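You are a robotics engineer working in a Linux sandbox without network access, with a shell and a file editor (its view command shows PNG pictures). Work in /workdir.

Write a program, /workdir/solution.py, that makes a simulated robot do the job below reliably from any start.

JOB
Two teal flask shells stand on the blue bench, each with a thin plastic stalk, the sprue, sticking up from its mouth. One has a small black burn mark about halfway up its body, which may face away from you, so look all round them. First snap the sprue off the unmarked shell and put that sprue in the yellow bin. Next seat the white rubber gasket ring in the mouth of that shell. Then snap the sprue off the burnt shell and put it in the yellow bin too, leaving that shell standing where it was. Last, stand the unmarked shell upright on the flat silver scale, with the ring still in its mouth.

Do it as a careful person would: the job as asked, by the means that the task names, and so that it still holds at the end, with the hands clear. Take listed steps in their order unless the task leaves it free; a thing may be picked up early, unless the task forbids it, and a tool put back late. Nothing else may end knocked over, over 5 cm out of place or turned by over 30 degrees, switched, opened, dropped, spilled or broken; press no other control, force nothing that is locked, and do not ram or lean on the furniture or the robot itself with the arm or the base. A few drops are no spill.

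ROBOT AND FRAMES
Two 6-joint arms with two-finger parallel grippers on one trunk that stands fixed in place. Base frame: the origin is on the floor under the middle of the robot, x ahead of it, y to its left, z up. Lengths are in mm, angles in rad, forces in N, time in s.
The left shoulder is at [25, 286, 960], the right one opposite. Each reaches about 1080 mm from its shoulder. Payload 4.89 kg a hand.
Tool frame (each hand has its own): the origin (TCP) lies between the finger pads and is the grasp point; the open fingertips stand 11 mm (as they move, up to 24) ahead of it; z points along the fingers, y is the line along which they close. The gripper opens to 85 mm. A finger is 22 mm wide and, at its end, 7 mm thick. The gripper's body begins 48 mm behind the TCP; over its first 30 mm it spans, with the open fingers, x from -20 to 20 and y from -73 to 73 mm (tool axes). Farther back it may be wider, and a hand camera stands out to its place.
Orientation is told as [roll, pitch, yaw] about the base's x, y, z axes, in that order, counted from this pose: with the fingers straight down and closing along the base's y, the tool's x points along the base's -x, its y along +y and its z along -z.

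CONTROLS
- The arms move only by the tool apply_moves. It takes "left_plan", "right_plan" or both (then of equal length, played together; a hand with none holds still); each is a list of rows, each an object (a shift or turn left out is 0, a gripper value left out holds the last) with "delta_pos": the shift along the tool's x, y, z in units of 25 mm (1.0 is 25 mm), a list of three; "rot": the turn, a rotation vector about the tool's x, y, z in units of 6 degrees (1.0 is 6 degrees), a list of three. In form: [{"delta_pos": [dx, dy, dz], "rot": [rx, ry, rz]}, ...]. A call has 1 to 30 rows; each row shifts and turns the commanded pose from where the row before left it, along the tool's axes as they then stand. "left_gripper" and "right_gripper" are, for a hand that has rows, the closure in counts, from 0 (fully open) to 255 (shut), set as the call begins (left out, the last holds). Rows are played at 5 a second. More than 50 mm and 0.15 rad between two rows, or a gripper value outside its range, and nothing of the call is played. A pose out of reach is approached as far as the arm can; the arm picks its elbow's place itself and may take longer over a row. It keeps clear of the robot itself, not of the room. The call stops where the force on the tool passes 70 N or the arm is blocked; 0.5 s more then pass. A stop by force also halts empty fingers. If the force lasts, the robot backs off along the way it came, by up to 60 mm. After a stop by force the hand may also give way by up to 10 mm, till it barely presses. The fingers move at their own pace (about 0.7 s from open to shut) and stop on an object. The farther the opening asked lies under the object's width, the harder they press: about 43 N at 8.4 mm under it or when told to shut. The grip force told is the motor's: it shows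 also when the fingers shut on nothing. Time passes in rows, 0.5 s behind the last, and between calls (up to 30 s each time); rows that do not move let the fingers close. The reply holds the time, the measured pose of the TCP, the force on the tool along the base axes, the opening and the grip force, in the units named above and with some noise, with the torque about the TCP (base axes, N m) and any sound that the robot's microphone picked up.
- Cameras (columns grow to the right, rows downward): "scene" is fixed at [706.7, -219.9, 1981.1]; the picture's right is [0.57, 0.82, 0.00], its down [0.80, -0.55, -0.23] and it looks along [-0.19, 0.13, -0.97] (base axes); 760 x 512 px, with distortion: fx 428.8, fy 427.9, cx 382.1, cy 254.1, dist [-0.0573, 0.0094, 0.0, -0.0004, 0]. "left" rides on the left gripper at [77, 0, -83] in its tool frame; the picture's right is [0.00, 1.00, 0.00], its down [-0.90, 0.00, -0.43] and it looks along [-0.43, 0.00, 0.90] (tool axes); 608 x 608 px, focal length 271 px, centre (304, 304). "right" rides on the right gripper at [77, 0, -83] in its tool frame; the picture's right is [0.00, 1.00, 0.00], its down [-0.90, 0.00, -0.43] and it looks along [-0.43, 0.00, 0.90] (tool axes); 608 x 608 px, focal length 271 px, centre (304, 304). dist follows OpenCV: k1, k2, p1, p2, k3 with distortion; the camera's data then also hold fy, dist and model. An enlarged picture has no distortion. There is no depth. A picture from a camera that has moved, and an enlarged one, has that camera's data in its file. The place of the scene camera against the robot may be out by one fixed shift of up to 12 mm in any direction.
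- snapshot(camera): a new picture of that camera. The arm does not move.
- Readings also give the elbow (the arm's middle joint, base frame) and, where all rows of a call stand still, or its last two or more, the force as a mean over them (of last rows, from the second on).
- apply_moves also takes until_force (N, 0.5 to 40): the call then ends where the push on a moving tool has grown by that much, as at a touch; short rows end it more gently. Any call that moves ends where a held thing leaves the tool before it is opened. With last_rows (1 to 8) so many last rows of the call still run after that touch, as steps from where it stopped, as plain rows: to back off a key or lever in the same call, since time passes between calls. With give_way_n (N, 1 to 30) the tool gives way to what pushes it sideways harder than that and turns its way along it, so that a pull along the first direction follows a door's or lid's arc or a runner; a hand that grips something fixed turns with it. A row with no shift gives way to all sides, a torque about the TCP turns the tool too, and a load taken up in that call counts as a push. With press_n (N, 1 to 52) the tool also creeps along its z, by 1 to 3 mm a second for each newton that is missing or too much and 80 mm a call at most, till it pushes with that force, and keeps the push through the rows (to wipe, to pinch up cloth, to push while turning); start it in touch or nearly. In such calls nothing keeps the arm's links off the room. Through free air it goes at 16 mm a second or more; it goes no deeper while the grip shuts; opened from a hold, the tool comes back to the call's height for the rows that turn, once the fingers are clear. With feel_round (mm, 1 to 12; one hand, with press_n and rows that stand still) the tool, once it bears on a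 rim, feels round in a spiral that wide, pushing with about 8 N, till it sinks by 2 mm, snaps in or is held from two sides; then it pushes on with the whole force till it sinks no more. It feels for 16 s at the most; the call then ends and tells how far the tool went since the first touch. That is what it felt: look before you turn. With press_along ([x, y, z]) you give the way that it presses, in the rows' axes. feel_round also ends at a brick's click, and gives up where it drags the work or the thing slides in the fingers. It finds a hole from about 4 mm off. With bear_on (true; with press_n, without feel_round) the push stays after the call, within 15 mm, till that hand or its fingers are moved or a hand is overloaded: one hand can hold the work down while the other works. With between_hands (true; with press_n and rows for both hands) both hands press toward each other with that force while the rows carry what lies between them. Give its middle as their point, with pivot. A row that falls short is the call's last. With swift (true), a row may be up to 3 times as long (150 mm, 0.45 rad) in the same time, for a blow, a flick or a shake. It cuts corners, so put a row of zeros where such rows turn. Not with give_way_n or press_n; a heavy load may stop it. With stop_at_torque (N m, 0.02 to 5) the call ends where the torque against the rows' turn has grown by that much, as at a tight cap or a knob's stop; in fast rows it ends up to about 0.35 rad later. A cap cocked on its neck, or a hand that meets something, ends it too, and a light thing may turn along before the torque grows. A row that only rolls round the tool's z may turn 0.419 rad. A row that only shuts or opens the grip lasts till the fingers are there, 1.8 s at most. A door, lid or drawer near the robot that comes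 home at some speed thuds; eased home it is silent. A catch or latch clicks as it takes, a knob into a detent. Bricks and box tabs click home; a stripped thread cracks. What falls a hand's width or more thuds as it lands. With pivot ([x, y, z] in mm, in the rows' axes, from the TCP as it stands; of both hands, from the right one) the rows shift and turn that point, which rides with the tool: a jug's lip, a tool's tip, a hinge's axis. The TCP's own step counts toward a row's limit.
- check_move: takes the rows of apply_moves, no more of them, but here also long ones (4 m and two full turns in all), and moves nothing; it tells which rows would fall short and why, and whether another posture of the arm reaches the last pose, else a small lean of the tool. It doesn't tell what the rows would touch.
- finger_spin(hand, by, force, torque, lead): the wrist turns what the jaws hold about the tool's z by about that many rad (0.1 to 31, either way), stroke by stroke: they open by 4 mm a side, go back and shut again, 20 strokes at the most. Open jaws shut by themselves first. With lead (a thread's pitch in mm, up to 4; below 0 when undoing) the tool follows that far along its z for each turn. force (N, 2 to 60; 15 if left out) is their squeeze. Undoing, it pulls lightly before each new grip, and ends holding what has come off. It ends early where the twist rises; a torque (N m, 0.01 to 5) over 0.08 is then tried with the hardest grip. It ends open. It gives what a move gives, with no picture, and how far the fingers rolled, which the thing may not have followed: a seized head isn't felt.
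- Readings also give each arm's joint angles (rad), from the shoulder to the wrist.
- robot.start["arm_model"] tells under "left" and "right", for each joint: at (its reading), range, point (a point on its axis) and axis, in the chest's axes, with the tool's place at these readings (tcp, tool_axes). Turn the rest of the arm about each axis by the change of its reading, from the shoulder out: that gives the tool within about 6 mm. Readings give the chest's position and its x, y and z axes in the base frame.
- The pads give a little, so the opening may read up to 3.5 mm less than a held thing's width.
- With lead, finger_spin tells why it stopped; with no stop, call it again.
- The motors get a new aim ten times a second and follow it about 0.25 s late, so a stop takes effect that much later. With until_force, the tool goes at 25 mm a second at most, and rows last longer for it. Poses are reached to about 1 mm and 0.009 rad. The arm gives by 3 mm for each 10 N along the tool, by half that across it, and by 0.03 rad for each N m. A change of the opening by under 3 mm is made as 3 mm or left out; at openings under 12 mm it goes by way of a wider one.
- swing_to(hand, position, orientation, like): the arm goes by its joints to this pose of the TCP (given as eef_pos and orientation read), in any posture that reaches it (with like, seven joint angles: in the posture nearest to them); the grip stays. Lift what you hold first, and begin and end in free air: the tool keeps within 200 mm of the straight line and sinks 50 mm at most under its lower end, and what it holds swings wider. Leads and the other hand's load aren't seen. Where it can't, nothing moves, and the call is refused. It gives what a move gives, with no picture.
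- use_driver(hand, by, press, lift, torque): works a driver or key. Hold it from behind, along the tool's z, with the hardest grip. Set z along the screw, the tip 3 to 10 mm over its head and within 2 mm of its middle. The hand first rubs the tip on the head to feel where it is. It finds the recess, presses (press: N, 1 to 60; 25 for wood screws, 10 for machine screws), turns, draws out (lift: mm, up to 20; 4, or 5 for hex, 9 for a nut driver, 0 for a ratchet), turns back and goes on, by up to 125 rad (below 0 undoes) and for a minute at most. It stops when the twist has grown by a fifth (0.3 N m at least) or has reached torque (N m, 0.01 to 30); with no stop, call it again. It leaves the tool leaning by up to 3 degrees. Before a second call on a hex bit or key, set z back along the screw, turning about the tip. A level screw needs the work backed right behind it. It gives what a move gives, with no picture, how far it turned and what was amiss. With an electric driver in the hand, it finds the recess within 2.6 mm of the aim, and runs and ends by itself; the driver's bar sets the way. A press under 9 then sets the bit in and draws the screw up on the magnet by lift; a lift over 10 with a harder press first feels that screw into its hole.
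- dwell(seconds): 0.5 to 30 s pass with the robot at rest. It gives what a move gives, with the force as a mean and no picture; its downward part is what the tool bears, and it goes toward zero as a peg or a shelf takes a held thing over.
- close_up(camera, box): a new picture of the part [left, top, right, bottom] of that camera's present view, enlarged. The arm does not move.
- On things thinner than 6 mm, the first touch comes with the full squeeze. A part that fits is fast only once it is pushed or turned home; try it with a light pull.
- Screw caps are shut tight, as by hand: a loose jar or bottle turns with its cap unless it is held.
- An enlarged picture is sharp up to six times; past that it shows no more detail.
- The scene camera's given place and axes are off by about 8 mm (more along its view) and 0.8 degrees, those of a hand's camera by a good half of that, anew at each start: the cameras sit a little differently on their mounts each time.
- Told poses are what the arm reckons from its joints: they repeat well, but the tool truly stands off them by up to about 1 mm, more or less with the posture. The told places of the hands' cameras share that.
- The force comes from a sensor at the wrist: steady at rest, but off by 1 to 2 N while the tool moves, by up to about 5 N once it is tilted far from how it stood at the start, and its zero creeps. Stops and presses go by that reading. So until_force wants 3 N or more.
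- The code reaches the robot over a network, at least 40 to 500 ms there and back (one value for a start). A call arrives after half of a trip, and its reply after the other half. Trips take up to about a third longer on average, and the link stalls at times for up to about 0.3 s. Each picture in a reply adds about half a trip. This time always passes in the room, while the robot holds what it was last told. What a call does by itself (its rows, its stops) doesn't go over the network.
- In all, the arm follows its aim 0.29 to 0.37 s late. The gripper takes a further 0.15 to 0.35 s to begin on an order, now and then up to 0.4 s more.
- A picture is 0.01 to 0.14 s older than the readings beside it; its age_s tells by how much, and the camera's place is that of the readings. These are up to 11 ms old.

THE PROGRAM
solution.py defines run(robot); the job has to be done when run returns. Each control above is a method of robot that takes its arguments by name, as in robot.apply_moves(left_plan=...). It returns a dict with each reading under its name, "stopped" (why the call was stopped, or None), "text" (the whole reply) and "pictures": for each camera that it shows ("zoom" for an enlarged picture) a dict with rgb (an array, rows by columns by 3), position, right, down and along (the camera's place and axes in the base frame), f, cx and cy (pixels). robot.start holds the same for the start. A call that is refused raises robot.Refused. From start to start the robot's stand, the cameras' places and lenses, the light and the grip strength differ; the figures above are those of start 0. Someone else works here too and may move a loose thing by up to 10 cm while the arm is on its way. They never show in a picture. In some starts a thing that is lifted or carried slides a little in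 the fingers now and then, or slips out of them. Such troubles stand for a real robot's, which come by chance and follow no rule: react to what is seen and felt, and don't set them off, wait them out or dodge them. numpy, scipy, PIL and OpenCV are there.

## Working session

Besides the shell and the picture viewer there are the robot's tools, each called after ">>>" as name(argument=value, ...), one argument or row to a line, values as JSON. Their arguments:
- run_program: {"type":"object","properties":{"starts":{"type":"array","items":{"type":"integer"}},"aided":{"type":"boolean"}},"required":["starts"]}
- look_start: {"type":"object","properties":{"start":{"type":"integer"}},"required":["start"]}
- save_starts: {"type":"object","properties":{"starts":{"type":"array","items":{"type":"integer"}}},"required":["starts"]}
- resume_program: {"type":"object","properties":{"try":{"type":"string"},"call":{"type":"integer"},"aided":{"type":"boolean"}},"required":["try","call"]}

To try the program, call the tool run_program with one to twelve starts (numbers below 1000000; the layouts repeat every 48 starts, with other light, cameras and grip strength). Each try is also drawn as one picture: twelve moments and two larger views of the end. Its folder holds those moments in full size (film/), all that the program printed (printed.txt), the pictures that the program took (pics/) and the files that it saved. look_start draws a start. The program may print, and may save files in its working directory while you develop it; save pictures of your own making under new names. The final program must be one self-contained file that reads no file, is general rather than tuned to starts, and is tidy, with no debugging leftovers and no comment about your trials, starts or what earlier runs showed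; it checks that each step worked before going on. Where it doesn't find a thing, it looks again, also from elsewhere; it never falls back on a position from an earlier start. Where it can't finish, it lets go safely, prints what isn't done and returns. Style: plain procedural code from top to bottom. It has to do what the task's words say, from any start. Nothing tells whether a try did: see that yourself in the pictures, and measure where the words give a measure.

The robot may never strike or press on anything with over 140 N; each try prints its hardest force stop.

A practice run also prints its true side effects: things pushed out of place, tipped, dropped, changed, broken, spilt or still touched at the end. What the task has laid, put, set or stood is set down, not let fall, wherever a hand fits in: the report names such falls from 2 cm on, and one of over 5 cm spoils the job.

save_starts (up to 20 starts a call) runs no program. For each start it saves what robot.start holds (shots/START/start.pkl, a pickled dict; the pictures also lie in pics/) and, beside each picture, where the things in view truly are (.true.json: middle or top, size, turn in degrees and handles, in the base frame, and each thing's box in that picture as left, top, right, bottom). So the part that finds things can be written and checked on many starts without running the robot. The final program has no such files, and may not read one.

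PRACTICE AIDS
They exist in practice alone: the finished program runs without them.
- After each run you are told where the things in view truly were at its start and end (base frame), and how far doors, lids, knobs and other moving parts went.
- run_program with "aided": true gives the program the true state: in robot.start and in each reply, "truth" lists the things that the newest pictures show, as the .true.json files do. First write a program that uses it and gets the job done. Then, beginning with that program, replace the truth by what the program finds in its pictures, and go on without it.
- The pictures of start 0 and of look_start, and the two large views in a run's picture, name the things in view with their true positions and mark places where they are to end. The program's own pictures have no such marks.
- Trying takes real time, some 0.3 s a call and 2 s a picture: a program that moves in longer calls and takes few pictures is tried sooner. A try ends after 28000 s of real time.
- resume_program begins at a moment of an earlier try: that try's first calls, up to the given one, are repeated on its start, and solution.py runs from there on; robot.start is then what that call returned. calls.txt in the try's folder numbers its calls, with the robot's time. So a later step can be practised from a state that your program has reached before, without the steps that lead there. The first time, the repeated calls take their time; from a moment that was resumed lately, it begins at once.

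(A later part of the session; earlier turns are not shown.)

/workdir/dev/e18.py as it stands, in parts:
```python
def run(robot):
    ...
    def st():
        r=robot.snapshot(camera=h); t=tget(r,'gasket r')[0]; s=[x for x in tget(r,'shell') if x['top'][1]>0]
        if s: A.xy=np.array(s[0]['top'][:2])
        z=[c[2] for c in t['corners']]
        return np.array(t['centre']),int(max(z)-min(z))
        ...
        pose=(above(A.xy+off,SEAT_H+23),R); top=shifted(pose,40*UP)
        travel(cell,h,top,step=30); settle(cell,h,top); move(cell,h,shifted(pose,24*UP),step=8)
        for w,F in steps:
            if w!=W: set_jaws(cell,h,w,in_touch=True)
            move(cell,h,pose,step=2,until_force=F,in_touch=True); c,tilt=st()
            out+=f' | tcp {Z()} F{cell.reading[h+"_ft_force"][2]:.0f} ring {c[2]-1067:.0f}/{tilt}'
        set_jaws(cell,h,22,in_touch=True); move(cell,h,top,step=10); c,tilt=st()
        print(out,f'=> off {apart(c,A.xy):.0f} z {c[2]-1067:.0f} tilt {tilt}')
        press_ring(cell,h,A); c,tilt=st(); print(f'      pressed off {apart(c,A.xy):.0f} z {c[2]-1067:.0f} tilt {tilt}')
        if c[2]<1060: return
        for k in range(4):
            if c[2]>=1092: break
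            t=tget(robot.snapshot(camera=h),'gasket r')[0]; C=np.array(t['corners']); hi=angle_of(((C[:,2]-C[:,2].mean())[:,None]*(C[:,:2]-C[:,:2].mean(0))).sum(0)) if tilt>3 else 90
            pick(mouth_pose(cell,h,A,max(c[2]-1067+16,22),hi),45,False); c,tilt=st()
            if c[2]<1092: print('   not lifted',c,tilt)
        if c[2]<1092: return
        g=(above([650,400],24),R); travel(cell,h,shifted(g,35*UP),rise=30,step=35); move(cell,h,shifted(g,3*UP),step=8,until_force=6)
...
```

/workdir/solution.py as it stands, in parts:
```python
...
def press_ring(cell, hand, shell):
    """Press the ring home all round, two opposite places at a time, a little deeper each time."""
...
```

>>> resume_program(
  try="030_start30",
  call=80,
  aided=true,
)

```text
start 30: the program ran to its end; ended at 353 s after 86 calls; force stops 0; side effects: none; picture: runs/033_start30/film.png
truly, at the start (base frame, mm): untrimmed flask shell middle [585.0, 176.0, 903.0], turned -90.0 degrees; sprue middle [585.0, 200.0, 1102.0], turned -90.0 degrees; sample bin middle [580.0, -50.0, 782.0], turned 0.0 degrees; gasket ring middle [650.0, 400.0, 723.0]; shell top [585.0, 200.0, 1067.0], turned -90.0 degrees; flask shell with a black burn mark middle [585.0, -324.0, 903.0], turned -90.0 degrees; sprue middle [585.0, -300.0, 1102.0], turned -90.0 degrees; bench scale middle [840.0, -190.0, 729.0], turned -90.0 degrees
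truly, at the end (base frame, mm): untrimmed flask shell middle [586.0, 179.0, 903.0], turned -91.0 degrees; sprue middle [543.0, -67.0, 727.0], turned 178.0 degrees; sample bin middle [580.0, -50.0, 782.0], turned 0.0 degrees; gasket ring middle [587.0, 203.0, 1071.0]; shell top [587.0, 203.0, 1067.0], turned -91.0 degrees; flask shell with a black burn mark middle [585.0, -324.0, 903.0], turned -90.0 degrees; sprue middle [585.0, -300.0, 1102.0], turned -90.0 degrees; bench scale middle [840.0, -190.0, 729.0], turned -90.0 degrees
truly, parts that move: power switch of the foil press turns from 0 (shut) to 90 (open) degrees: 90 at the start, 90 to 90 on the way, 90 at the end; heat switch of the foil press turns from 0 (shut) to 90 (open) degrees: 90 at the start, 90 to 90 on the way, 90 at the end; dwell switch of the foil press turns from 0 (shut) to 90 (open) degrees: 0 at the start, 0 to 0 on the way, 0 at the end; stamp button of the foil press slides from 0 (shut) to 6 (open) mm: -0 at the start, -0 to -0 on the way, -0 at the end; heated die of the foil press slides from 0 (shut) to 56 (open) mm: -0 at the start, -0 to -0 on the way, -0 at the end
W39 p0 [(39, 10)] held 19 tilt 1 | tcp 25 F5 ring 10/9 => off 2 z 11 tilt 10
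      pressed off 0 z 4 tilt 1
   not lifted [ 587.  203. 1071.] 0
   not lifted [ 587.  203. 1071.] 0
   not lifted [ 587.  203. 1071.] 0
   not lifted [ 587.  203. 1071.] 0
```

```bash
cd /workdir; python3 - <<'E'
s=open('dev/e18.py').read()
s=s.replace("        press_ring(cell,h,A); c,tilt=st(); print(","        if 0: print(").replace("SEED=2","SEED=3").replace("]*7","]*10")
open('dev/e18.py','w').write(s)
E
cat src/{a_head,b_arm,c_look,d_find,e_job}.py dev/dbg.py dev/e18.py > solution.py
```

```text
(no output)
```

>>> resume_program(
  try="030_start30",
  call=80,
  aided=true,
)

```text
start 30: the program ran to its end; ended at 777 s after 273 calls; force stops 0; side effects: none; picture: runs/034_start30/film.png
truly, at the start (base frame, mm): untrimmed flask shell middle [585.0, 176.0, 903.0], turned -90.0 degrees; sprue middle [585.0, 200.0, 1102.0], turned -90.0 degrees; sample bin middle [580.0, -50.0, 782.0], turned 0.0 degrees; gasket ring middle [650.0, 400.0, 723.0]; shell top [585.0, 200.0, 1067.0], turned -90.0 degrees; flask shell with a black burn mark middle [585.0, -324.0, 903.0], turned -90.0 degrees; sprue middle [585.0, -300.0, 1102.0], turned -90.0 degrees; bench scale middle [840.0, -190.0, 729.0], turned -90.0 degrees
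truly, at the end (base frame, mm): untrimmed flask shell middle [587.0, 179.0, 903.0], turned -93.0 degrees; sprue middle [543.0, -67.0, 727.0], turned 178.0 degrees; sample bin middle [580.0, -50.0, 782.0], turned 0.0 degrees; gasket ring middle [592.0, 209.0, 1078.0]; shell top [589.0, 203.0, 1067.0], turned -93.0 degrees; flask shell with a black burn mark middle [585.0, -324.0, 903.0], turned -90.0 degrees; sprue middle [585.0, -300.0, 1102.0], turned -90.0 degrees; bench scale middle [840.0, -190.0, 729.0], turned -90.0 degrees
truly, parts that move: power switch of the foil press turns from 0 (shut) to 90 (open) degrees: 90 at the start, 90 to 90 on the way, 90 at the end; heat switch of the foil press turns from 0 (shut) to 90 (open) degrees: 90 at the start, 90 to 90 on the way, 90 at the end; dwell switch of the foil press turns from 0 (shut) to 90 (open) degrees: 0 at the start, 0 to 0 on the way, 0 at the end; stamp button of the foil press slides from 0 (shut) to 6 (open) mm: -0 at the start, -0 to -0 on the way, -0 at the end; heated die of the foil press slides from 0 (shut) to 56 (open) mm: -0 at the start, -0 to -0 on the way, -0 at the end
W39 p0 [(39, 10)] held 21 tilt 1 | tcp 25 F4 ring 10/7 => off 1 z 10 tilt 9
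W39 p0 [(39, 10)] held 21 tilt 0 | tcp 25 F6 ring 9/7 => off 1 z 11 tilt 10
W39 p0 [(39, 10)] held 20 tilt 2 | tcp 23 F2 ring 10/18 => off 3 z 10 tilt 13
W39 p0 [(39, 10)] held 20 tilt 2 | tcp 25 F5 ring 11/9 => off 1 z 10 tilt 11
W39 p0 [(39, 10)] held 21 tilt 1 | tcp 25 F5 ring 10/8 => off 1 z 11 tilt 7
W39 p0 [(39, 10)] held 19 tilt 0 | tcp 25 F5 ring 11/8 => off 2 z 11 tilt 10
W39 p0 [(39, 10)] held 20 tilt 0 | tcp 23 F3 ring 7/3 => off 1 z 6 tilt 9
   not lifted [ 600.  207. 1083.] 31
W39 p0 [(39, 10)] held 21 tilt 2 | tcp 24 F6 ring 10/8 => off 1 z 8 tilt 10
   not lifted [ 587.  202. 1076.] 8
   not lifted [ 601.  208. 1084.] 31
   not lifted [ 595.  213. 1080.] 26
   not lifted [ 592.  209. 1078.] 27
```

```bash
cd /workdir; ls; wc -l src/*; cat build.sh; cat src/a_head.py; cat src/b_arm.py
```

```text
__pycache__
build.sh
dev
pics
runs
shots
solution.py
src
start0
  113 src/a_head.py
  286 src/b_arm.py
   74 src/c_look.py
  245 src/d_find.py
  572 src/e_job.py
 1290 total
#!/bin/bash
cd /workdir; cat src/a_head.py src/b_arm.py src/c_look.py src/d_find.py src/e_job.py "$@" > solution.py; python3 -m py_compile solution.py; wc -l solution.py
"""Trim two flask shells, seat a gasket in the unmarked one and stand it on the scale.

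Lengths are in mm and in the base frame; angles are in degrees unless said otherwise.
A pose is a pair (position, rotation matrix whose columns are the tool's axes).
"""
import itertools
from contextlib import suppress
from types import SimpleNamespace

import cv2
import numpy as np
from scipy import ndimage
from scipy.optimize import least_squares
from scipy.spatial.transform import Rotation

# The bench and the things on it; their heights count from the bench top.
BENCH_Z, BENCH_FRONT = 720.0, 500.0
BENCH_AREA = (750.0, 0.0), (330.0, 720.0)
BODY_R, COLLAR_R, BORE_R = 74.0, 37.0, 27.0
SEAT_H, RIM_H, SPRUE_FOOT_H, SPRUE_TOP_H = 347.0, 365.0, 343.0, 421.0
HANDLE_R, HANDLE_H, HANDLE_WIDTH, STALK_WIDTH = 118.0, 258.0, 26.0, 6.5
RING_OUT_R, RING_IN_R, RING_H = 31.8, 25.5, 7.0
BIN_SIZE, BIN_H = (233.0, 148.0), 125.0
SCALE_SIZE, SCALE_H = (220.0, 170.0), 18.0

# The robot.
HANDS = ("left", "right")
JOINTS = [0, 1, 3, 4, 5, 6]
FINGERS_DOWN = np.diag([-1.0, 1.0, -1.0])
CAMERA_IN_TOOL = np.array([77.0, 0.0, -83.0])
CAMERA_AXES = np.transpose([[0.0, 1.0, 0.0], [-0.903, 0.0, -0.43], [-0.43, 0.0, 0.903]])
FULL_OPEN = 85.0
TRAVEL_Z = BENCH_Z + SPRUE_TOP_H + 90
STILL_ROW = {"delta_pos": [0.0, 0.0, 0.0], "rot": [0.0, 0.0, 0.0]}
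UP = np.array([0.0, 0.0, 1.0])

# How the work is done; heights count from the bench top.
TRIES = 4
HIGH_EYE, SIDE_EYE, SCALE_EYE, LOW_EYE = 555.0, 530.0, 420.0, 210.0
SWEEP = [np.array([x, y]) for x in (600.0, 780.0) for y in (300.0, 50.0, -200.0, -450.0)]
CARRY_H, RING_SPREAD = 45.0, 41.0


class CannotFinish(Exception):
    """A step has failed and there is nothing left to try."""


class Dropped(Exception):
    """What a hand was carrying has left it."""


# ---------------------------------------------------------------- geometry

def heading(angle):
    """Level unit vector at this angle from the base's x."""
    return np.array([np.cos(np.radians(angle)), np.sin(np.radians(angle)), 0.0])


def angle_of(vector):
    return np.degrees(np.arctan2(vector[1], vector[0]))


def above(xy, height):
    """The point at this height over the bench."""
    return np.array([xy[0], xy[1], BENCH_Z + height])


def turn(axis, angle):
    return Rotation.from_rotvec(np.asarray(axis) * np.radians(angle)).as_matrix()


def turn_between(start, end):
    """Rotation vector (rad), in the axes of start, that leads to end."""
    return Rotation.from_matrix(start.T @ end).as_rotvec()


def attitude(yaw, lean=0.0, toward=0.0):
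    """Fingers down and turned by yaw, then leant so that they point toward a heading."""
    return turn(heading(toward - 90), lean) @ turn(UP, yaw) @ FINGERS_DOWN


def swung(pose, pivot, axis, angle):
    """The pose turned about an axis through the pivot."""
    rotation = turn(axis, angle)
    return pivot + rotation @ (pose[0] - pivot), rotation @ pose[1]


def shifted(pose, shift):
    return pose[0] + shift, pose[1]


def backed(pose, distance):
    """The pose drawn back along the fingers."""
    return shifted(pose, -distance * pose[1][:, 2])


def apart(first, second):
    """Level distance between two places."""
    return np.linalg.norm(np.asarray(first)[:2] - np.asarray(second)[:2])


def straight(start, end, step=40.0):
    """Poses along the straight way from start (left out) to end, each within a row of the last."""
    shift, spin = end[0] - start[0], turn_between(start[1], end[1])
    count = int(np.ceil(max(np.linalg.norm(shift) / step, np.linalg.norm(spin) / (step / 300), 1)))
    return [(start[0] + shift * t, start[1] @ Rotation.from_rotvec(spin * t).as_matrix())
            for t in np.arange(1, count + 1) / count]


def tip_reach(opening):
    """How far the fingertips stand ahead of the TCP at this opening."""
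    return 24.0 - 13.0 * (opening / FULL_OPEN) ** 2.6


# ---------------------------------------------------------------- arm model and clearance

def other_hand(hand):
    return HANDS[hand == "left"]


def hand_for(place):
    """The hand on whose side a place lies."""
    return "left" if place[1] > 0 else "right"


def forward(cell, hand, joints):
    """Tool pose, and each joint's point and axis, at these joint angles (rad)."""
    model = cell.arms[hand]
    rotation, origin = cell.chest_axes, cell.chest
    points, axes = [], []
    for j in JOINTS:
        point, axis = np.array(model["point"][j]), np.array(model["axis"][j])
        points.append(rotation @ point + origin)
        axes.append(rotation @ axis)
        step = cv2.Rodrigues(axis * (joints[j] - model["at"][j]))[0]
        origin, rotation = origin + rotation @ (point - step @ point), rotation @ step
    pose = rotation @ model["tcp"] + origin, rotation @ np.transpose(model["tool_axes"])
    return pose, np.array(points), np.array(axes)


def inverse(cell, hand, pose, seed=None):
    """Joint angles for the pose, well away from limits and singular postures; else None."""
    model = cell.arms[hand]
    joints = np.array(model["at"] if seed is None else seed, float)
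    low, high = np.transpose(model["range"]) + [[0.1], [-0.1]]
    low[[3, 5]], high[[3, 5]] = (0.3, 0.35), (2.5, 2.8)
    for _ in range(40):
        (position, rotation), points, axes = forward(cell, hand, joints)
        error = np.r_[(pose[0] - position) / 300, rotation @ turn_between(rotation, pose[1])]
        if np.linalg.norm(error) < 1e-3:
            if seed is None:
                joints[6] = (joints[6] + np.pi) % (2 * np.pi) - np.pi
            return joints if low[6] < joints[6] < high[6] else None
        jacobian = np.vstack([np.cross(axes, position - points).T / 300, axes.T])
        step = jacobian.T @ np.linalg.solve(jacobian @ jacobian.T + 1e-3 * np.eye(6), error)
        joints[JOINTS] += step / max(1.0, np.abs(step[:5]).max() / 0.3, abs(step[5]))
        joints[JOINTS[:5]] = np.clip(joints, low, high)[JOINTS[:5]]
    return None


def arm_balls(cell, hand, joints, opening):
    """Rows of (x, y, z, radius) that cover the arm, the gripper's body and the camera."""
    (position, rotation), points, axes = forward(cell, hand, joints)
    elbow, wrist_1, wrist_2, flange = points[2:]
    wrist_3 = flange - rotation[:, 2] * 100
    links = [(elbow, wrist_1, 45, 9), (wrist_1 + 0.15 * (wrist_1 - wrist_2), wrist_2, 44, 4),
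             (wrist_2 + 0.2 * (wrist_2 - wrist_3), wrist_3, 44, 4),
             (wrist_3 - rotation[:, 2] * 20, position - rotation[:, 2] * 105, 42, 5)]
    balls = [np.c_[np.linspace(a, b, count), np.full(count, radius)] for a, b, radius, count in links]
    knuckle = 43 + 10 * opening / FULL_OPEN
    gripper = np.array([[0, 0, -75, 28], [0, knuckle, -62, 22], [0, -knuckle, -62, 22],
                        [0, knuckle - 12, -38, 20], [0, 12 - knuckle, -38, 20],
                        [*CAMERA_IN_TOOL, 24], [55, 0, -105, 24]], float)
    gripper[:, :3] = gripper[:, :3] @ rotation.T + position
    return np.vstack(balls + [gripper])


def box_distance(excess):
    """Signed distance from a solid, given by how much each coordinate exceeds its bounds."""
    return np.linalg.norm(np.maximum(excess, 0), axis=-1) + np.minimum(excess.max(axis=-1), 0)


def shell_distance(shell, points):
    local = (points - above(shell.xy, shell.base)) @ turn(UP, shell.spout)
    radius, height = np.hypot(local[:, 0], local[:, 1]), local[:, 2]
    drums = [(BODY_R + 2, 285), (62, 310), (51, 328), (COLLAR_R, RIM_H)]
    if shell.has_sprue:
        drums.append((5, SPRUE_TOP_H))
    boxes = [((-100, 0, 188), (28, 15, 84)), ((40, 0, 357), (13, 20, 8))]
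    parts = [box_distance(np.c_[radius - r, height - top]) for r, top in drums]
    parts += [box_distance(np.abs(local - middle) - half) for middle, half in boxes]
    return np.min(parts, axis=0)


def bin_distance(tub, points):
    local = (points - above(tub.xy, 0)) @ turn(UP, tub.yaw)
    wall = box_distance(np.abs(local[:, :2]) - np.array(BIN_SIZE) / 2 + 4)
    return box_distance(np.c_[np.abs(wall) - 4, local[:, 2] - BIN_H])


def gap(cell, hand, balls):
    """Least distance of a hand's balls from the bench, the bin, the shells and the other arm."""
    points = balls[:, :3]
    parts = [points[:, 2] - BENCH_Z] + [shell_distance(shell, points) for shell in cell.shells]
    other = cell.standing[other_hand(hand)]
    parts.append((np.linalg.norm(points[:, None] - other[:, :3], axis=2) - other[:, 3]).min(axis=1))
    if cell.bin is not None:
        parts.append(bin_distance(cell.bin, points))
    return (np.min(parts, axis=0) - balls[:, 3]).min()


def clearance(cell, hand, poses, opening=FULL_OPEN, seed=None):
    """Least clearance of the arm over a run of poses; -inf if it cannot follow them."""
    least = np.inf
    for pose in poses:
        seed = inverse(cell, hand, pose, seed)
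        if seed is None:
            return -np.inf
        least = min(least, gap(cell, hand, arm_balls(cell, hand, seed, opening)))
    return least


def overhead(cell, hand, pose, seed=None):
    """The pose lifted to travelling height, leant outward if the reach calls for it."""
    position = np.r_[pose[0][:2], max(pose[0][2], TRAVEL_Z)]
    outward = angle_of(position - cell.shoulder[hand])
    for lean in (0, 10, 20, 30, 40):
        lifted = position, turn(heading(outward - 90), lean) @ pose[1]
        if inverse(cell, hand, lifted, seed) is not None:
            return lifted
    return None


def way_down(cell, hand, pose, rise):
    """Poses from travelling height to the pose, of which the last rise mm are plumb."""
    near = shifted(pose, rise * UP)
    top = overhead(cell, hand, near)
    if top is None:
        return None
    return [top] + straight(top, near) + straight(near, pose)


def best_pose(cell, hand, options, rise, opening, enough=25.0):
    """Of (pose, cost) options, the one that best trades its cost against clearance."""
    best, best_score = None, -np.inf
    for pose, cost in sorted(options, key=lambda option: option[1]):
        if enough - cost <= best_score:
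            break
        room = clearance(cell, hand, [pose], opening)
        if room < 3 or min(room, enough) - cost <= best_score:
            continue
        way = way_down(cell, hand, pose, rise)
        room = clearance(cell, hand, way, opening) if way else -np.inf
        if room >= 3 and min(room, enough) - cost > best_score:
            best, best_score = pose, min(room, enough) - cost
    return best


# ---------------------------------------------------------------- moving

def tool_pose(cell, hand):
    rotation = Rotation.from_euler("xyz", cell.reading[hand + "_orientation"]).as_matrix()
    return np.array(cell.reading[hand + "_eef_pos"], float), rotation @ FINGERS_DOWN


def joints_of(cell, hand):
    return np.array(cell.reading[hand + "_joint angles"], float)


def opening_of(cell, hand):
    return cell.reading[hand + "_gripper_width"]


def play(cell, hand, poses, opening=None, in_touch=False, **options):
    """Lead the hand through the poses; returns the reply's text, and why it stopped if it did.

    Rows count from the commanded pose, so that is tracked, and tied to the measured one
    whenever the hand is free.
    """
    rows, last = [], cell.commanded[hand]
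    for pose in poses:
        rows.append({"delta_pos": (last[1].T @ (pose[0] - last[0]) / 25).tolist(),
                     "rot": (turn_between(last[1], pose[1]) / np.radians(6)).tolist()})
        last = pose
    if opening is not None:
        options[hand + "_gripper"] = int(round(255 * max(1 - opening / FULL_OPEN, 0)))
    text, stopped = "", None
    for first in range(0, len(rows), 30):
        cell.reading = cell.robot.apply_moves(**{hand + "_plan": rows[first:first + 30]}, **options)
        text, stopped = text + cell.reading["text"], cell.reading["stopped"]
        if stopped:
            break
    if stopped or not in_touch:
        position, rotation = tool_pose(cell, hand)
        error = turn_between(last[1], rotation)
        trust = 1.0 if np.linalg.norm(error) > 0.02 else 0.3
        last = position, last[1] @ Rotation.from_rotvec(error * trust).as_matrix()
    cell.commanded[hand] = last
    cell.standing[hand] = arm_balls(cell, hand, joints_of(cell, hand), opening_of(cell, hand))
    if hand in cell.release and (opening_of(cell, hand) < 3 or "left the tool" in (stopped or "")):
        del cell.release[hand]
        cell.dropped_at = last[0][:2]
        raise Dropped
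    return text, stopped


def move(cell, hand, pose, step=40.0, rest=0, **options):
    """Go straight to the pose and stay there for some rows."""
    return play(cell, hand, straight(cell.commanded[hand], pose, step) + [pose] * rest, **options)


def settle(cell, hand, pose, tolerance=0.6):
    """Take out what is left of the position error."""
    for _ in range(3):
        if np.linalg.norm(tool_pose(cell, hand)[0] - pose[0]) < tolerance:
            return
        move(cell, hand, pose, rest=1)


def set_jaws(cell, hand, opening, **options):
    return play(cell, hand, [cell.commanded[hand]], opening=opening, **options)


def steady_force(cell, hand):
    cell.reading = cell.robot.dwell(seconds=0.8)
    return np.array(cell.reading[hand + "_ft_force"])


def touch_down(cell, hand, pose, force):
    """Go slowly down to the pose till the hand or its load bears on something; tells if it does."""
    free = steady_force(cell, hand)[2]
    for _ in range(TRIES):
        if not move(cell, hand, pose, step=3, until_force=force)[1]:
            return False
        move(cell, hand, shifted(cell.commanded[hand], -1.5 * UP), in_touch=True)
        if steady_force(cell, hand)[2] - free > 0.6 * force:
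            return True
    return False


def let_go(cell, hand):
    set_jaws(cell, hand, cell.release.pop(hand), in_touch=True)


def by_joints(cell, hand, start, end, step):
    """Poses along the even turn of the joints from one pose to another."""
    first, last = inverse(cell, hand, start), inverse(cell, hand, end)
    if first is None or last is None:
        return straight(start, end, step)
    marks = [forward(cell, hand, joints)[0] for joints in np.linspace(first, last, 60)]
    poses, last_kept = [], start
    for mark, following in zip(marks[1:], marks[2:]):
        if len(straight(last_kept, following, step)) > 1:
            poses += straight(last_kept, mark, step)
            last_kept = mark
    return poses + straight(last_kept, end, step)


def travel(cell, hand, pose, rise=0.0, step=40.0, opening=None):
    """Go to the pose over the top of things, or directly where there is ample room."""
    cell.parked.discard(hand)
    start = cell.commanded[hand]
    poses = by_joints(cell, hand, start, pose, step)
    fingers = np.array([[*position, 95.0] for position, _ in poses])
    if min(gap(cell, hand, fingers), clearance(cell, hand, poses[::2]) - 40) < 0:
        top, down = overhead(cell, hand, start), way_down(cell, hand, pose, rise)
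        if top is None or down is None:
            raise CannotFinish("a place is out of reach")
        poses = straight(start, top, step) + by_joints(cell, hand, top, down[0], step)
        for mark in down[1:]:
            poses += straight(poses[-1], mark, step)
    if play(cell, hand, poses, opening=opening)[1]:
        raise CannotFinish("the arm met something on its way")
    settle(cell, hand, pose, tolerance=3.0)


def park(cell, *hands):
    """Draw each hand back to its own side, clear of the bench and of the other arm."""
    for hand in hands:
        if hand not in cell.parked:
            place = np.array([340.0, 1.3 * cell.shoulder[hand][1], TRAVEL_Z + 60])
            travel(cell, hand, (place, attitude(0)))
            cell.parked.add(hand)


def new_cell(robot):
    """All that the steps know and share; release holds, for each laden hand, the opening that frees it."""
    start = robot.start
    cell = SimpleNamespace(robot=robot, reading=start, arms=start["arm_model"],
                           chest=np.array(start["chest position"]),
                           chest_axes=np.transpose(start["chest axes"]),
                           shells=[], bin=None, ring_place=None, dropped_at=None,
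                           parked=set(), release={},
                           camera_error={hand: np.zeros(3) for hand in HANDS})
    cell.commanded = {hand: tool_pose(cell, hand) for hand in HANDS}
    cell.shoulder = {hand: forward(cell, hand, joints_of(cell, hand))[1][0] for hand in HANDS}
    cell.standing = {hand: arm_balls(cell, hand, joints_of(cell, hand), FULL_OPEN) for hand in HANDS}
    return cell
```

```bash
cd /workdir; cat src/c_look.py; cat src/d_find.py
```

```text
# ---------------------------------------------------------------- cameras

def camera_axes(picture):
    return np.transpose([picture["right"], picture["down"], picture["along"]])


def project(picture, points):
    """Column and row of each point in the picture."""
    local = (points - np.asarray(picture["position"])) @ camera_axes(picture)
    flat = local[..., :2] / np.maximum(local[..., 2:], 1.0)
    k1, k2 = picture.get("dist", (0.0, 0.0))[:2]
    square = np.minimum((flat ** 2).sum(axis=-1, keepdims=True), 2.0)
    focal = picture["f"], picture.get("fy", picture["f"])
    return flat * (1 + k1 * square + k2 * square ** 2) * focal + (picture["cx"], picture["cy"])


def sample(picture, image, points):
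    """The values of an image, laid over the picture, at these points; nan outside it."""
    columns, rows = np.moveaxis(project(picture, points), -1, 0)
    return ndimage.map_coordinates(np.float32(image), [rows, columns], order=1, cval=np.nan)


def hand_camera(cell, hand, pose):
    """What the hand's camera data would be with the tool at this pose."""
    right, down, along = (pose[1] @ CAMERA_AXES).T
    return {**cell.robot.start["pictures"][hand], "position": pose[0] + pose[1] @ CAMERA_IN_TOOL,
            "right": right, "down": down, "along": along}


def take_picture(cell, hand, points=None):
    """A picture from the hand, enlarged to span the points if they are given."""
    pose = tool_pose(cell, hand)
    if points is None:
        picture = cell.robot.snapshot(camera=hand)["pictures"][hand]
    else:
        camera = hand_camera(cell, hand, pose)
        pixels = np.clip(project(camera, points).reshape(-1, 2), 0, camera["rgb"].shape[1::-1])
        box = [int(value) for value in np.r_[pixels.min(axis=0), pixels.max(axis=0)]]
        picture = cell.robot.close_up(camera=hand, box=box)["pictures"]["zoom"]
    return {**picture, "position": picture["position"] - pose[1] @ cell.camera_error[hand]}


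def view_pose(cell, hand, eye, target, yaws=range(0, 360, 15), leans=(0, 15, 30, 45)):
    """A pose with the camera at the eye and the target clear of the fingers, or None."""
    outward, options = angle_of(eye - cell.shoulder[hand]), []
    for yaw, lean in itertools.product(yaws, leans):
        rotation = attitude(yaw, lean, outward)
        sight = (target - eye) @ rotation @ CAMERA_AXES
        across, down = abs(sight[0]) / max(sight[2], 1.0), sight[1] / max(sight[2], 1.0)
        between_fingers = hand not in cell.release and across < 0.16 and -0.05 <= down < 0.36
        if between_fingers or (across < 0.7 and -0.65 < down < -0.05):
            spin = np.linalg.norm(turn_between(cell.commanded[hand][1], rotation))
            pose = eye - rotation @ CAMERA_IN_TOOL, rotation
            options.append((pose, 0.3 * lean + 2 * spin + 15 * across))
    return best_pose(cell, hand, options, 0.0, FULL_OPEN, enough=45.0)


def aim(cell, hand, eyes, target, **limits):
    """Bring the hand's camera to the first of the eyes that it can reach; tells whether it did."""
    park(cell, other_hand(hand))
    for eye in eyes:
        pose = view_pose(cell, hand, eye, target, **limits)
        if pose is not None:
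            travel(cell, hand, pose, opening=None if hand in cell.release else FULL_OPEN)
            return True
    return False


def circle(centre, radius, count=36):
    """Points of a level circle; a run of radii gives one circle for each."""
    rim = np.array([heading(angle) for angle in np.arange(count) * 360 / count])
    return centre + np.multiply.outer(radius, rim)


# ---------------------------------------------------------------- finding things in pictures

def tinted(picture, low_hue, high_hue, least_saturation):
    hue, saturation, value = np.float32(cv2.split(cv2.cvtColor(picture["rgb"], cv2.COLOR_RGB2HSV)))
    return (2 * hue > low_hue) & (2 * hue < high_hue) & (saturation > least_saturation) & (value > 60)


def teal(picture):
    return tinted(picture, 140, 198, 20)


def shell_coloured(picture):
    """Teal, or so bright that the colour is washed out."""
    red, _, blue = cv2.split(picture["rgb"])
    return teal(picture) | ((whiteness(picture) > 0.9) & (blue >= red))


def whiteness(picture):
    return picture["rgb"].min(axis=2) / 255


def paleness(picture):
    """Near 1 where there is no colour, and less on teal or blue."""
    red, green, _ = np.float32(cv2.split(picture["rgb"]))
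    return (red + 1) / (green + 10)


def rubber(picture):
    return (paleness(picture) > 0.87) & (whiteness(picture) > 0.35)


def brightness(picture):
    return picture["rgb"][..., 1] / 255


def level_grid(area, height, pixel):
    """Points that cover an area, given as middle and half sizes, at this height."""
    middle, half = area
    x, y = np.meshgrid(*[np.arange(-h, h + pixel / 2, pixel) for h in half], indexing="ij")
    return above(middle, height) + np.dstack([x, y, 0 * x])


def around(xy, reach):
    return xy, (reach, reach)


def peaks(score, grid, spacing, least):
    """Index pairs of the score's peaks that reach the least value, best first."""
    score, found = score.copy(), []
    while score.max() >= least and len(found) < 5:
        index = np.unravel_index(score.argmax(), score.shape)
        found.append(index)
        score[np.linalg.norm(grid - grid[index], axis=2) < spacing] = -np.inf
    return found


def matches(picture, image, area, height, pixel, shape, size, least, yaws=(0,)):
    """Places where a shape stands out in the image laid flat at this height, best first.

    shape(u, v) gives the zone that should be high, then those that should be low, within size
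    of its middle.
    """
    grid = level_grid(area, height, pixel)
    plan = sample(picture, image, grid)
    offsets = level_grid(around((0, 0), pixel * np.ceil(size / pixel)), 0, pixel)
    scores = []
    for yaw in yaws:
        zones = shape(offsets @ heading(yaw), offsets @ heading(yaw + 90))
        high, *low = [cv2.filter2D(np.nan_to_num(plan, nan=min(i, 1)), -1, np.float32(zone / zone.sum()))
                      for i, zone in enumerate(zones)]
        scores.append(high - np.max(low, axis=0))
    score, best_yaw = np.max(scores, axis=0), np.argmax(scores, axis=0)
    return [SimpleNamespace(xy=grid[index][:2], yaw=yaws[best_yaw[index]], score=score[index])
            for index in peaks(score, grid, size, least)]


def band(distance, low, high):
    return (distance >= low) & (distance < high)


def edge_circle(picture, image, centre, low, high):
    """The circle along which the image rises most steeply outward: xy, radius and misfits."""
    radii = np.arange(low, high, 0.1)
    rays = np.nan_to_num(sample(picture, image, circle(centre, radii, 90)))
    steepest = ndimage.gaussian_filter1d(rays, 4, axis=0, order=1).argmax(axis=0)
    edge = circle(centre, radii, 90)[steepest, np.arange(90), :2]
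    fit = least_squares(lambda guess: np.linalg.norm(edge - guess[:2], axis=1) - guess[2],
                        [*centre[:2], np.median(radii[steepest])], loss="cauchy", f_scale=0.3)
    return fit.x[:2], fit.x[2], fit.fun


def spot_shells(pictures, area):
    """Places where a standing shell would fill teal parts of all the pictures, best first."""
    grid = level_grid(area, 0, 12.0)
    levels = (30, 66), (120, 66), (210, 66), (290, 56), (345, 32)
    body = np.vstack([circle(height * UP, radius, 8) for height, radius in levels])
    votes = np.dstack([sample(picture, teal(picture), grid[:, :, None] + body) for picture in pictures])
    score = np.nansum(votes, axis=2) / (np.isfinite(votes).sum(axis=2) + 20)
    score = ndimage.gaussian_filter(score, 1.0)
    return [SimpleNamespace(xy=grid[index][:2], score=score[index])
            for index in peaks(score, grid, 2 * BODY_R, 0.35)]


def spot_mouths(picture, area, base=0.0):
    """Dark bores inside a light collar, at the height of a shell that stands on this base."""
    def shape(u, v):
        return band(np.hypot(u, v), BORE_R + 1, BORE_R + 6), band(np.hypot(u, v), 10, BORE_R - 3)

    found = matches(picture, np.sqrt(brightness(picture)), area, base + SEAT_H, 1.0, shape, 35, 0.12)
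    return [mouth for mouth in found if np.nanmean(
        sample(picture, shell_coloured(picture), circle(above(mouth.xy, base + 320), np.array([45, 52])))) > 0.7]


def spout_heading(picture, xy, base):
    """Where the spout points, seen from plumb above; None if unclear.

    Spout, handle and the sprue's crossbar lie in one line; only the handle juts out far.
    """
    def jutting(height, radii, width):
        points = circle(above(xy, base + height), np.array(radii), 720)
        seen = np.nan_to_num(sample(picture, shell_coloured(picture), points)).mean(axis=0)
        seen = ndimage.uniform_filter1d(seen, width, mode="wrap")
        return np.maximum(seen - np.maximum(np.roll(seen, width + 6), np.roll(seen, -width - 6)), 0)

    line = jutting(RIM_H, (48, 49, 50), 45) + jutting(SEAT_H, (15, 18, 21), 17)
    score = np.roll(jutting(HANDLE_H, (98, 106, 114), 29), 360) + 0.4 * (line + np.roll(line, 360))
    return (score.argmax() / 2 + 180) % 360 - 180 if score.max() > 0.6 else None


def across_bore(mouth):
    """The middle of anything light that lies across the dark bore, or None."""
    points = circle(mouth.seat, np.arange(2.0, 21.0), 120)
    light = sample(mouth.zoom, brightness(mouth.zoom), points) > 0.3
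    return points[light].mean(axis=0) if light.mean() > 0.05 else None


def gasket_fit(mouth):
    """The share of the seat that white rubber covers, and that rubber's outer circle."""
    top = mouth.seat + RING_H * UP
    cover = np.mean(sample(mouth.zoom, rubber(mouth.zoom), circle(top, 28.5, 90)) > 0.5)
    xy, radius, misfit = edge_circle(mouth.zoom, -paleness(mouth.zoom), top, 26, 37)
    return SimpleNamespace(cover=cover, xy=xy, radius=radius, misfit=np.percentile(np.abs(misfit), 80))


def burn_area(picture, shell):
    """Area (mm2) of the largest dark blot, with even skin all round it, that faces the camera."""
    facing = angle_of(picture["position"] - above(shell.xy, 0))
    bearings = facing + np.degrees(np.arange(-80, 81) / BODY_R)
    skin = above(shell.xy, 0) + np.arange(90, 260)[:, None, None] * UP
    skin = skin + BODY_R * np.array([heading(bearing) for bearing in bearings])
    plain = np.nan_to_num(sample(picture, picture["rgb"][..., 1:].mean(axis=2), skin))
    labels, count = ndimage.label(plain < 0.5 * ndimage.grey_closing(plain, size=25))
    areas = [0]
    for label in range(1, count + 1):
        blot = labels == label
        distance = ndimage.distance_transform_edt(~blot)
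        dim, usual = np.percentile(plain[band(distance, 4, 9)], (10, 50))
        if (blot.sum() < 600 and distance[:, [0, -1]].min() > 8 and dim > 0.75 * usual
                and plain[blot].mean() < 0.5 * usual):
            areas.append(blot.sum())
    return max(areas)


def spot_rings(picture, area):
    def shape(u, v):
        radius = np.hypot(u, v)
        return (band(radius, RING_IN_R, RING_OUT_R), band(radius, 8, RING_IN_R - 2),
                band(radius, RING_OUT_R + 3, RING_OUT_R + 10))

    return matches(picture, whiteness(picture), area, RING_H - 2, 1.5, shape, 42, 0.2)


def ring_on_fingers(picture, pose):
    """Whether white rubber shows both before and behind the fingertips, as of a ring that hangs level."""
    for side in (1, -1):
        strip = np.array([[(side * x, y, 19.0) for y in range(-8, 9, 2)] for x in range(22, 33)])
        if sample(picture, rubber(picture), pose[0] + strip @ pose[1].T).mean(axis=1).max() < 0.7:
            return False
    return True


def spot_sprues(picture, area):
    """Teal T shapes that lie flat; yaw leads from the crossbar along the stalk."""
    def shape(u, v):
        stalk, crossbar = band(u, -30, 32), band(u, -38, -34) & (np.abs(v) < 22)
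        return (stalk & (np.abs(v) < 2)) | crossbar, stalk & band(v, 7, 12), stalk & band(v, -12, -7)

    return matches(picture, shell_coloured(picture), area, 3, 1.5, shape, 45, 0.6, np.arange(0, 360, 6))


def spot_bins(picture, area):
    """Yellow outlines of the size of the bin's rim."""
    grid = level_grid(area, BIN_H, 1.5)
    yellow = ndimage.binary_opening(sample(picture, tinted(picture, 33, 72, 45), grid) > 0.5)
    labels, _ = ndimage.label(ndimage.binary_dilation(yellow, iterations=3))
    found = []
    for label in np.flatnonzero(np.bincount(labels[yellow], minlength=1) > 2500):
        xy, size, yaw = cv2.minAreaRect(np.float32(grid[yellow & (labels == label)][:, :2]))
        misfit = np.abs(np.sort(size)[::-1] - BIN_SIZE).max()
        if misfit < 70:
            found.append(SimpleNamespace(xy=np.array(xy), yaw=yaw + 90 * (size[0] < size[1]), misfit=misfit))
    return sorted(found, key=lambda tub: tub.misfit)


def bin_floor(tub):
    return level_grid(((0, 0), np.array(BIN_SIZE) / 2 - 14), 8, 1.0) @ turn(UP, tub.yaw).T + [*tub.xy, 0]


def litter_area(picture, tub):
    """Area (mm2) of thin things on the bin's floor; wide patches of glare and dirt do not count."""
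    floor = np.uint8(np.nan_to_num(sample(picture, picture["rgb"][..., 2], bin_floor(tub))))
    labels, _ = ndimage.label(cv2.absdiff(floor, cv2.medianBlur(floor, 17)) > 20, np.ones((3, 3)))
    areas = np.bincount(labels.ravel())[1:]
    return areas[areas > 60].sum()


def display_marks(picture, plate):
    """Area (mm2) of dark print near either end of a plate, where a scale has its display."""
    areas = []
    for end in (plate.yaw, plate.yaw + 180):
        patch = level_grid(((0.39 * SCALE_SIZE[0], 0), (12, 36)), SCALE_H, 0.5) @ turn(UP, end).T
        plain = np.nan_to_num(sample(picture, brightness(picture), patch + [*plate.xy, 0]))
        areas.append((plain < 0.72 * ndimage.grey_closing(plain, size=24)).sum() / 4)
    return max(areas)


def spot_plates(picture, area):
    """Light grey plates of the scale's size."""
    pixel = area[1][1] / 160

    def shape(u, v):
        distance = np.maximum(np.abs(u) - SCALE_SIZE[0] / 2, np.abs(v) - SCALE_SIZE[1] / 2)
        sides = u > SCALE_SIZE[0] / 2, u < -SCALE_SIZE[0] / 2, v > SCALE_SIZE[1] / 2, v < -SCALE_SIZE[1] / 2
        return [band(distance, -4 * pixel, 0)] + [band(distance, 0, 4 * pixel) & side for side in sides]

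    red, _, blue = np.float32(cv2.split(picture["rgb"]))
    grey = np.clip(1.5 - 6 * np.abs(blue - red) / (blue + red + 20), 0, 1)
    image = 0.15 * grey + np.sqrt(whiteness(picture))
    return matches(picture, image, area, SCALE_H, pixel, shape, 160, 0.08, np.arange(0, 180, 3))


def spot_scales(picture, area):
    return [plate for plate in spot_plates(picture, area) if display_marks(picture, plate) > 120]
```

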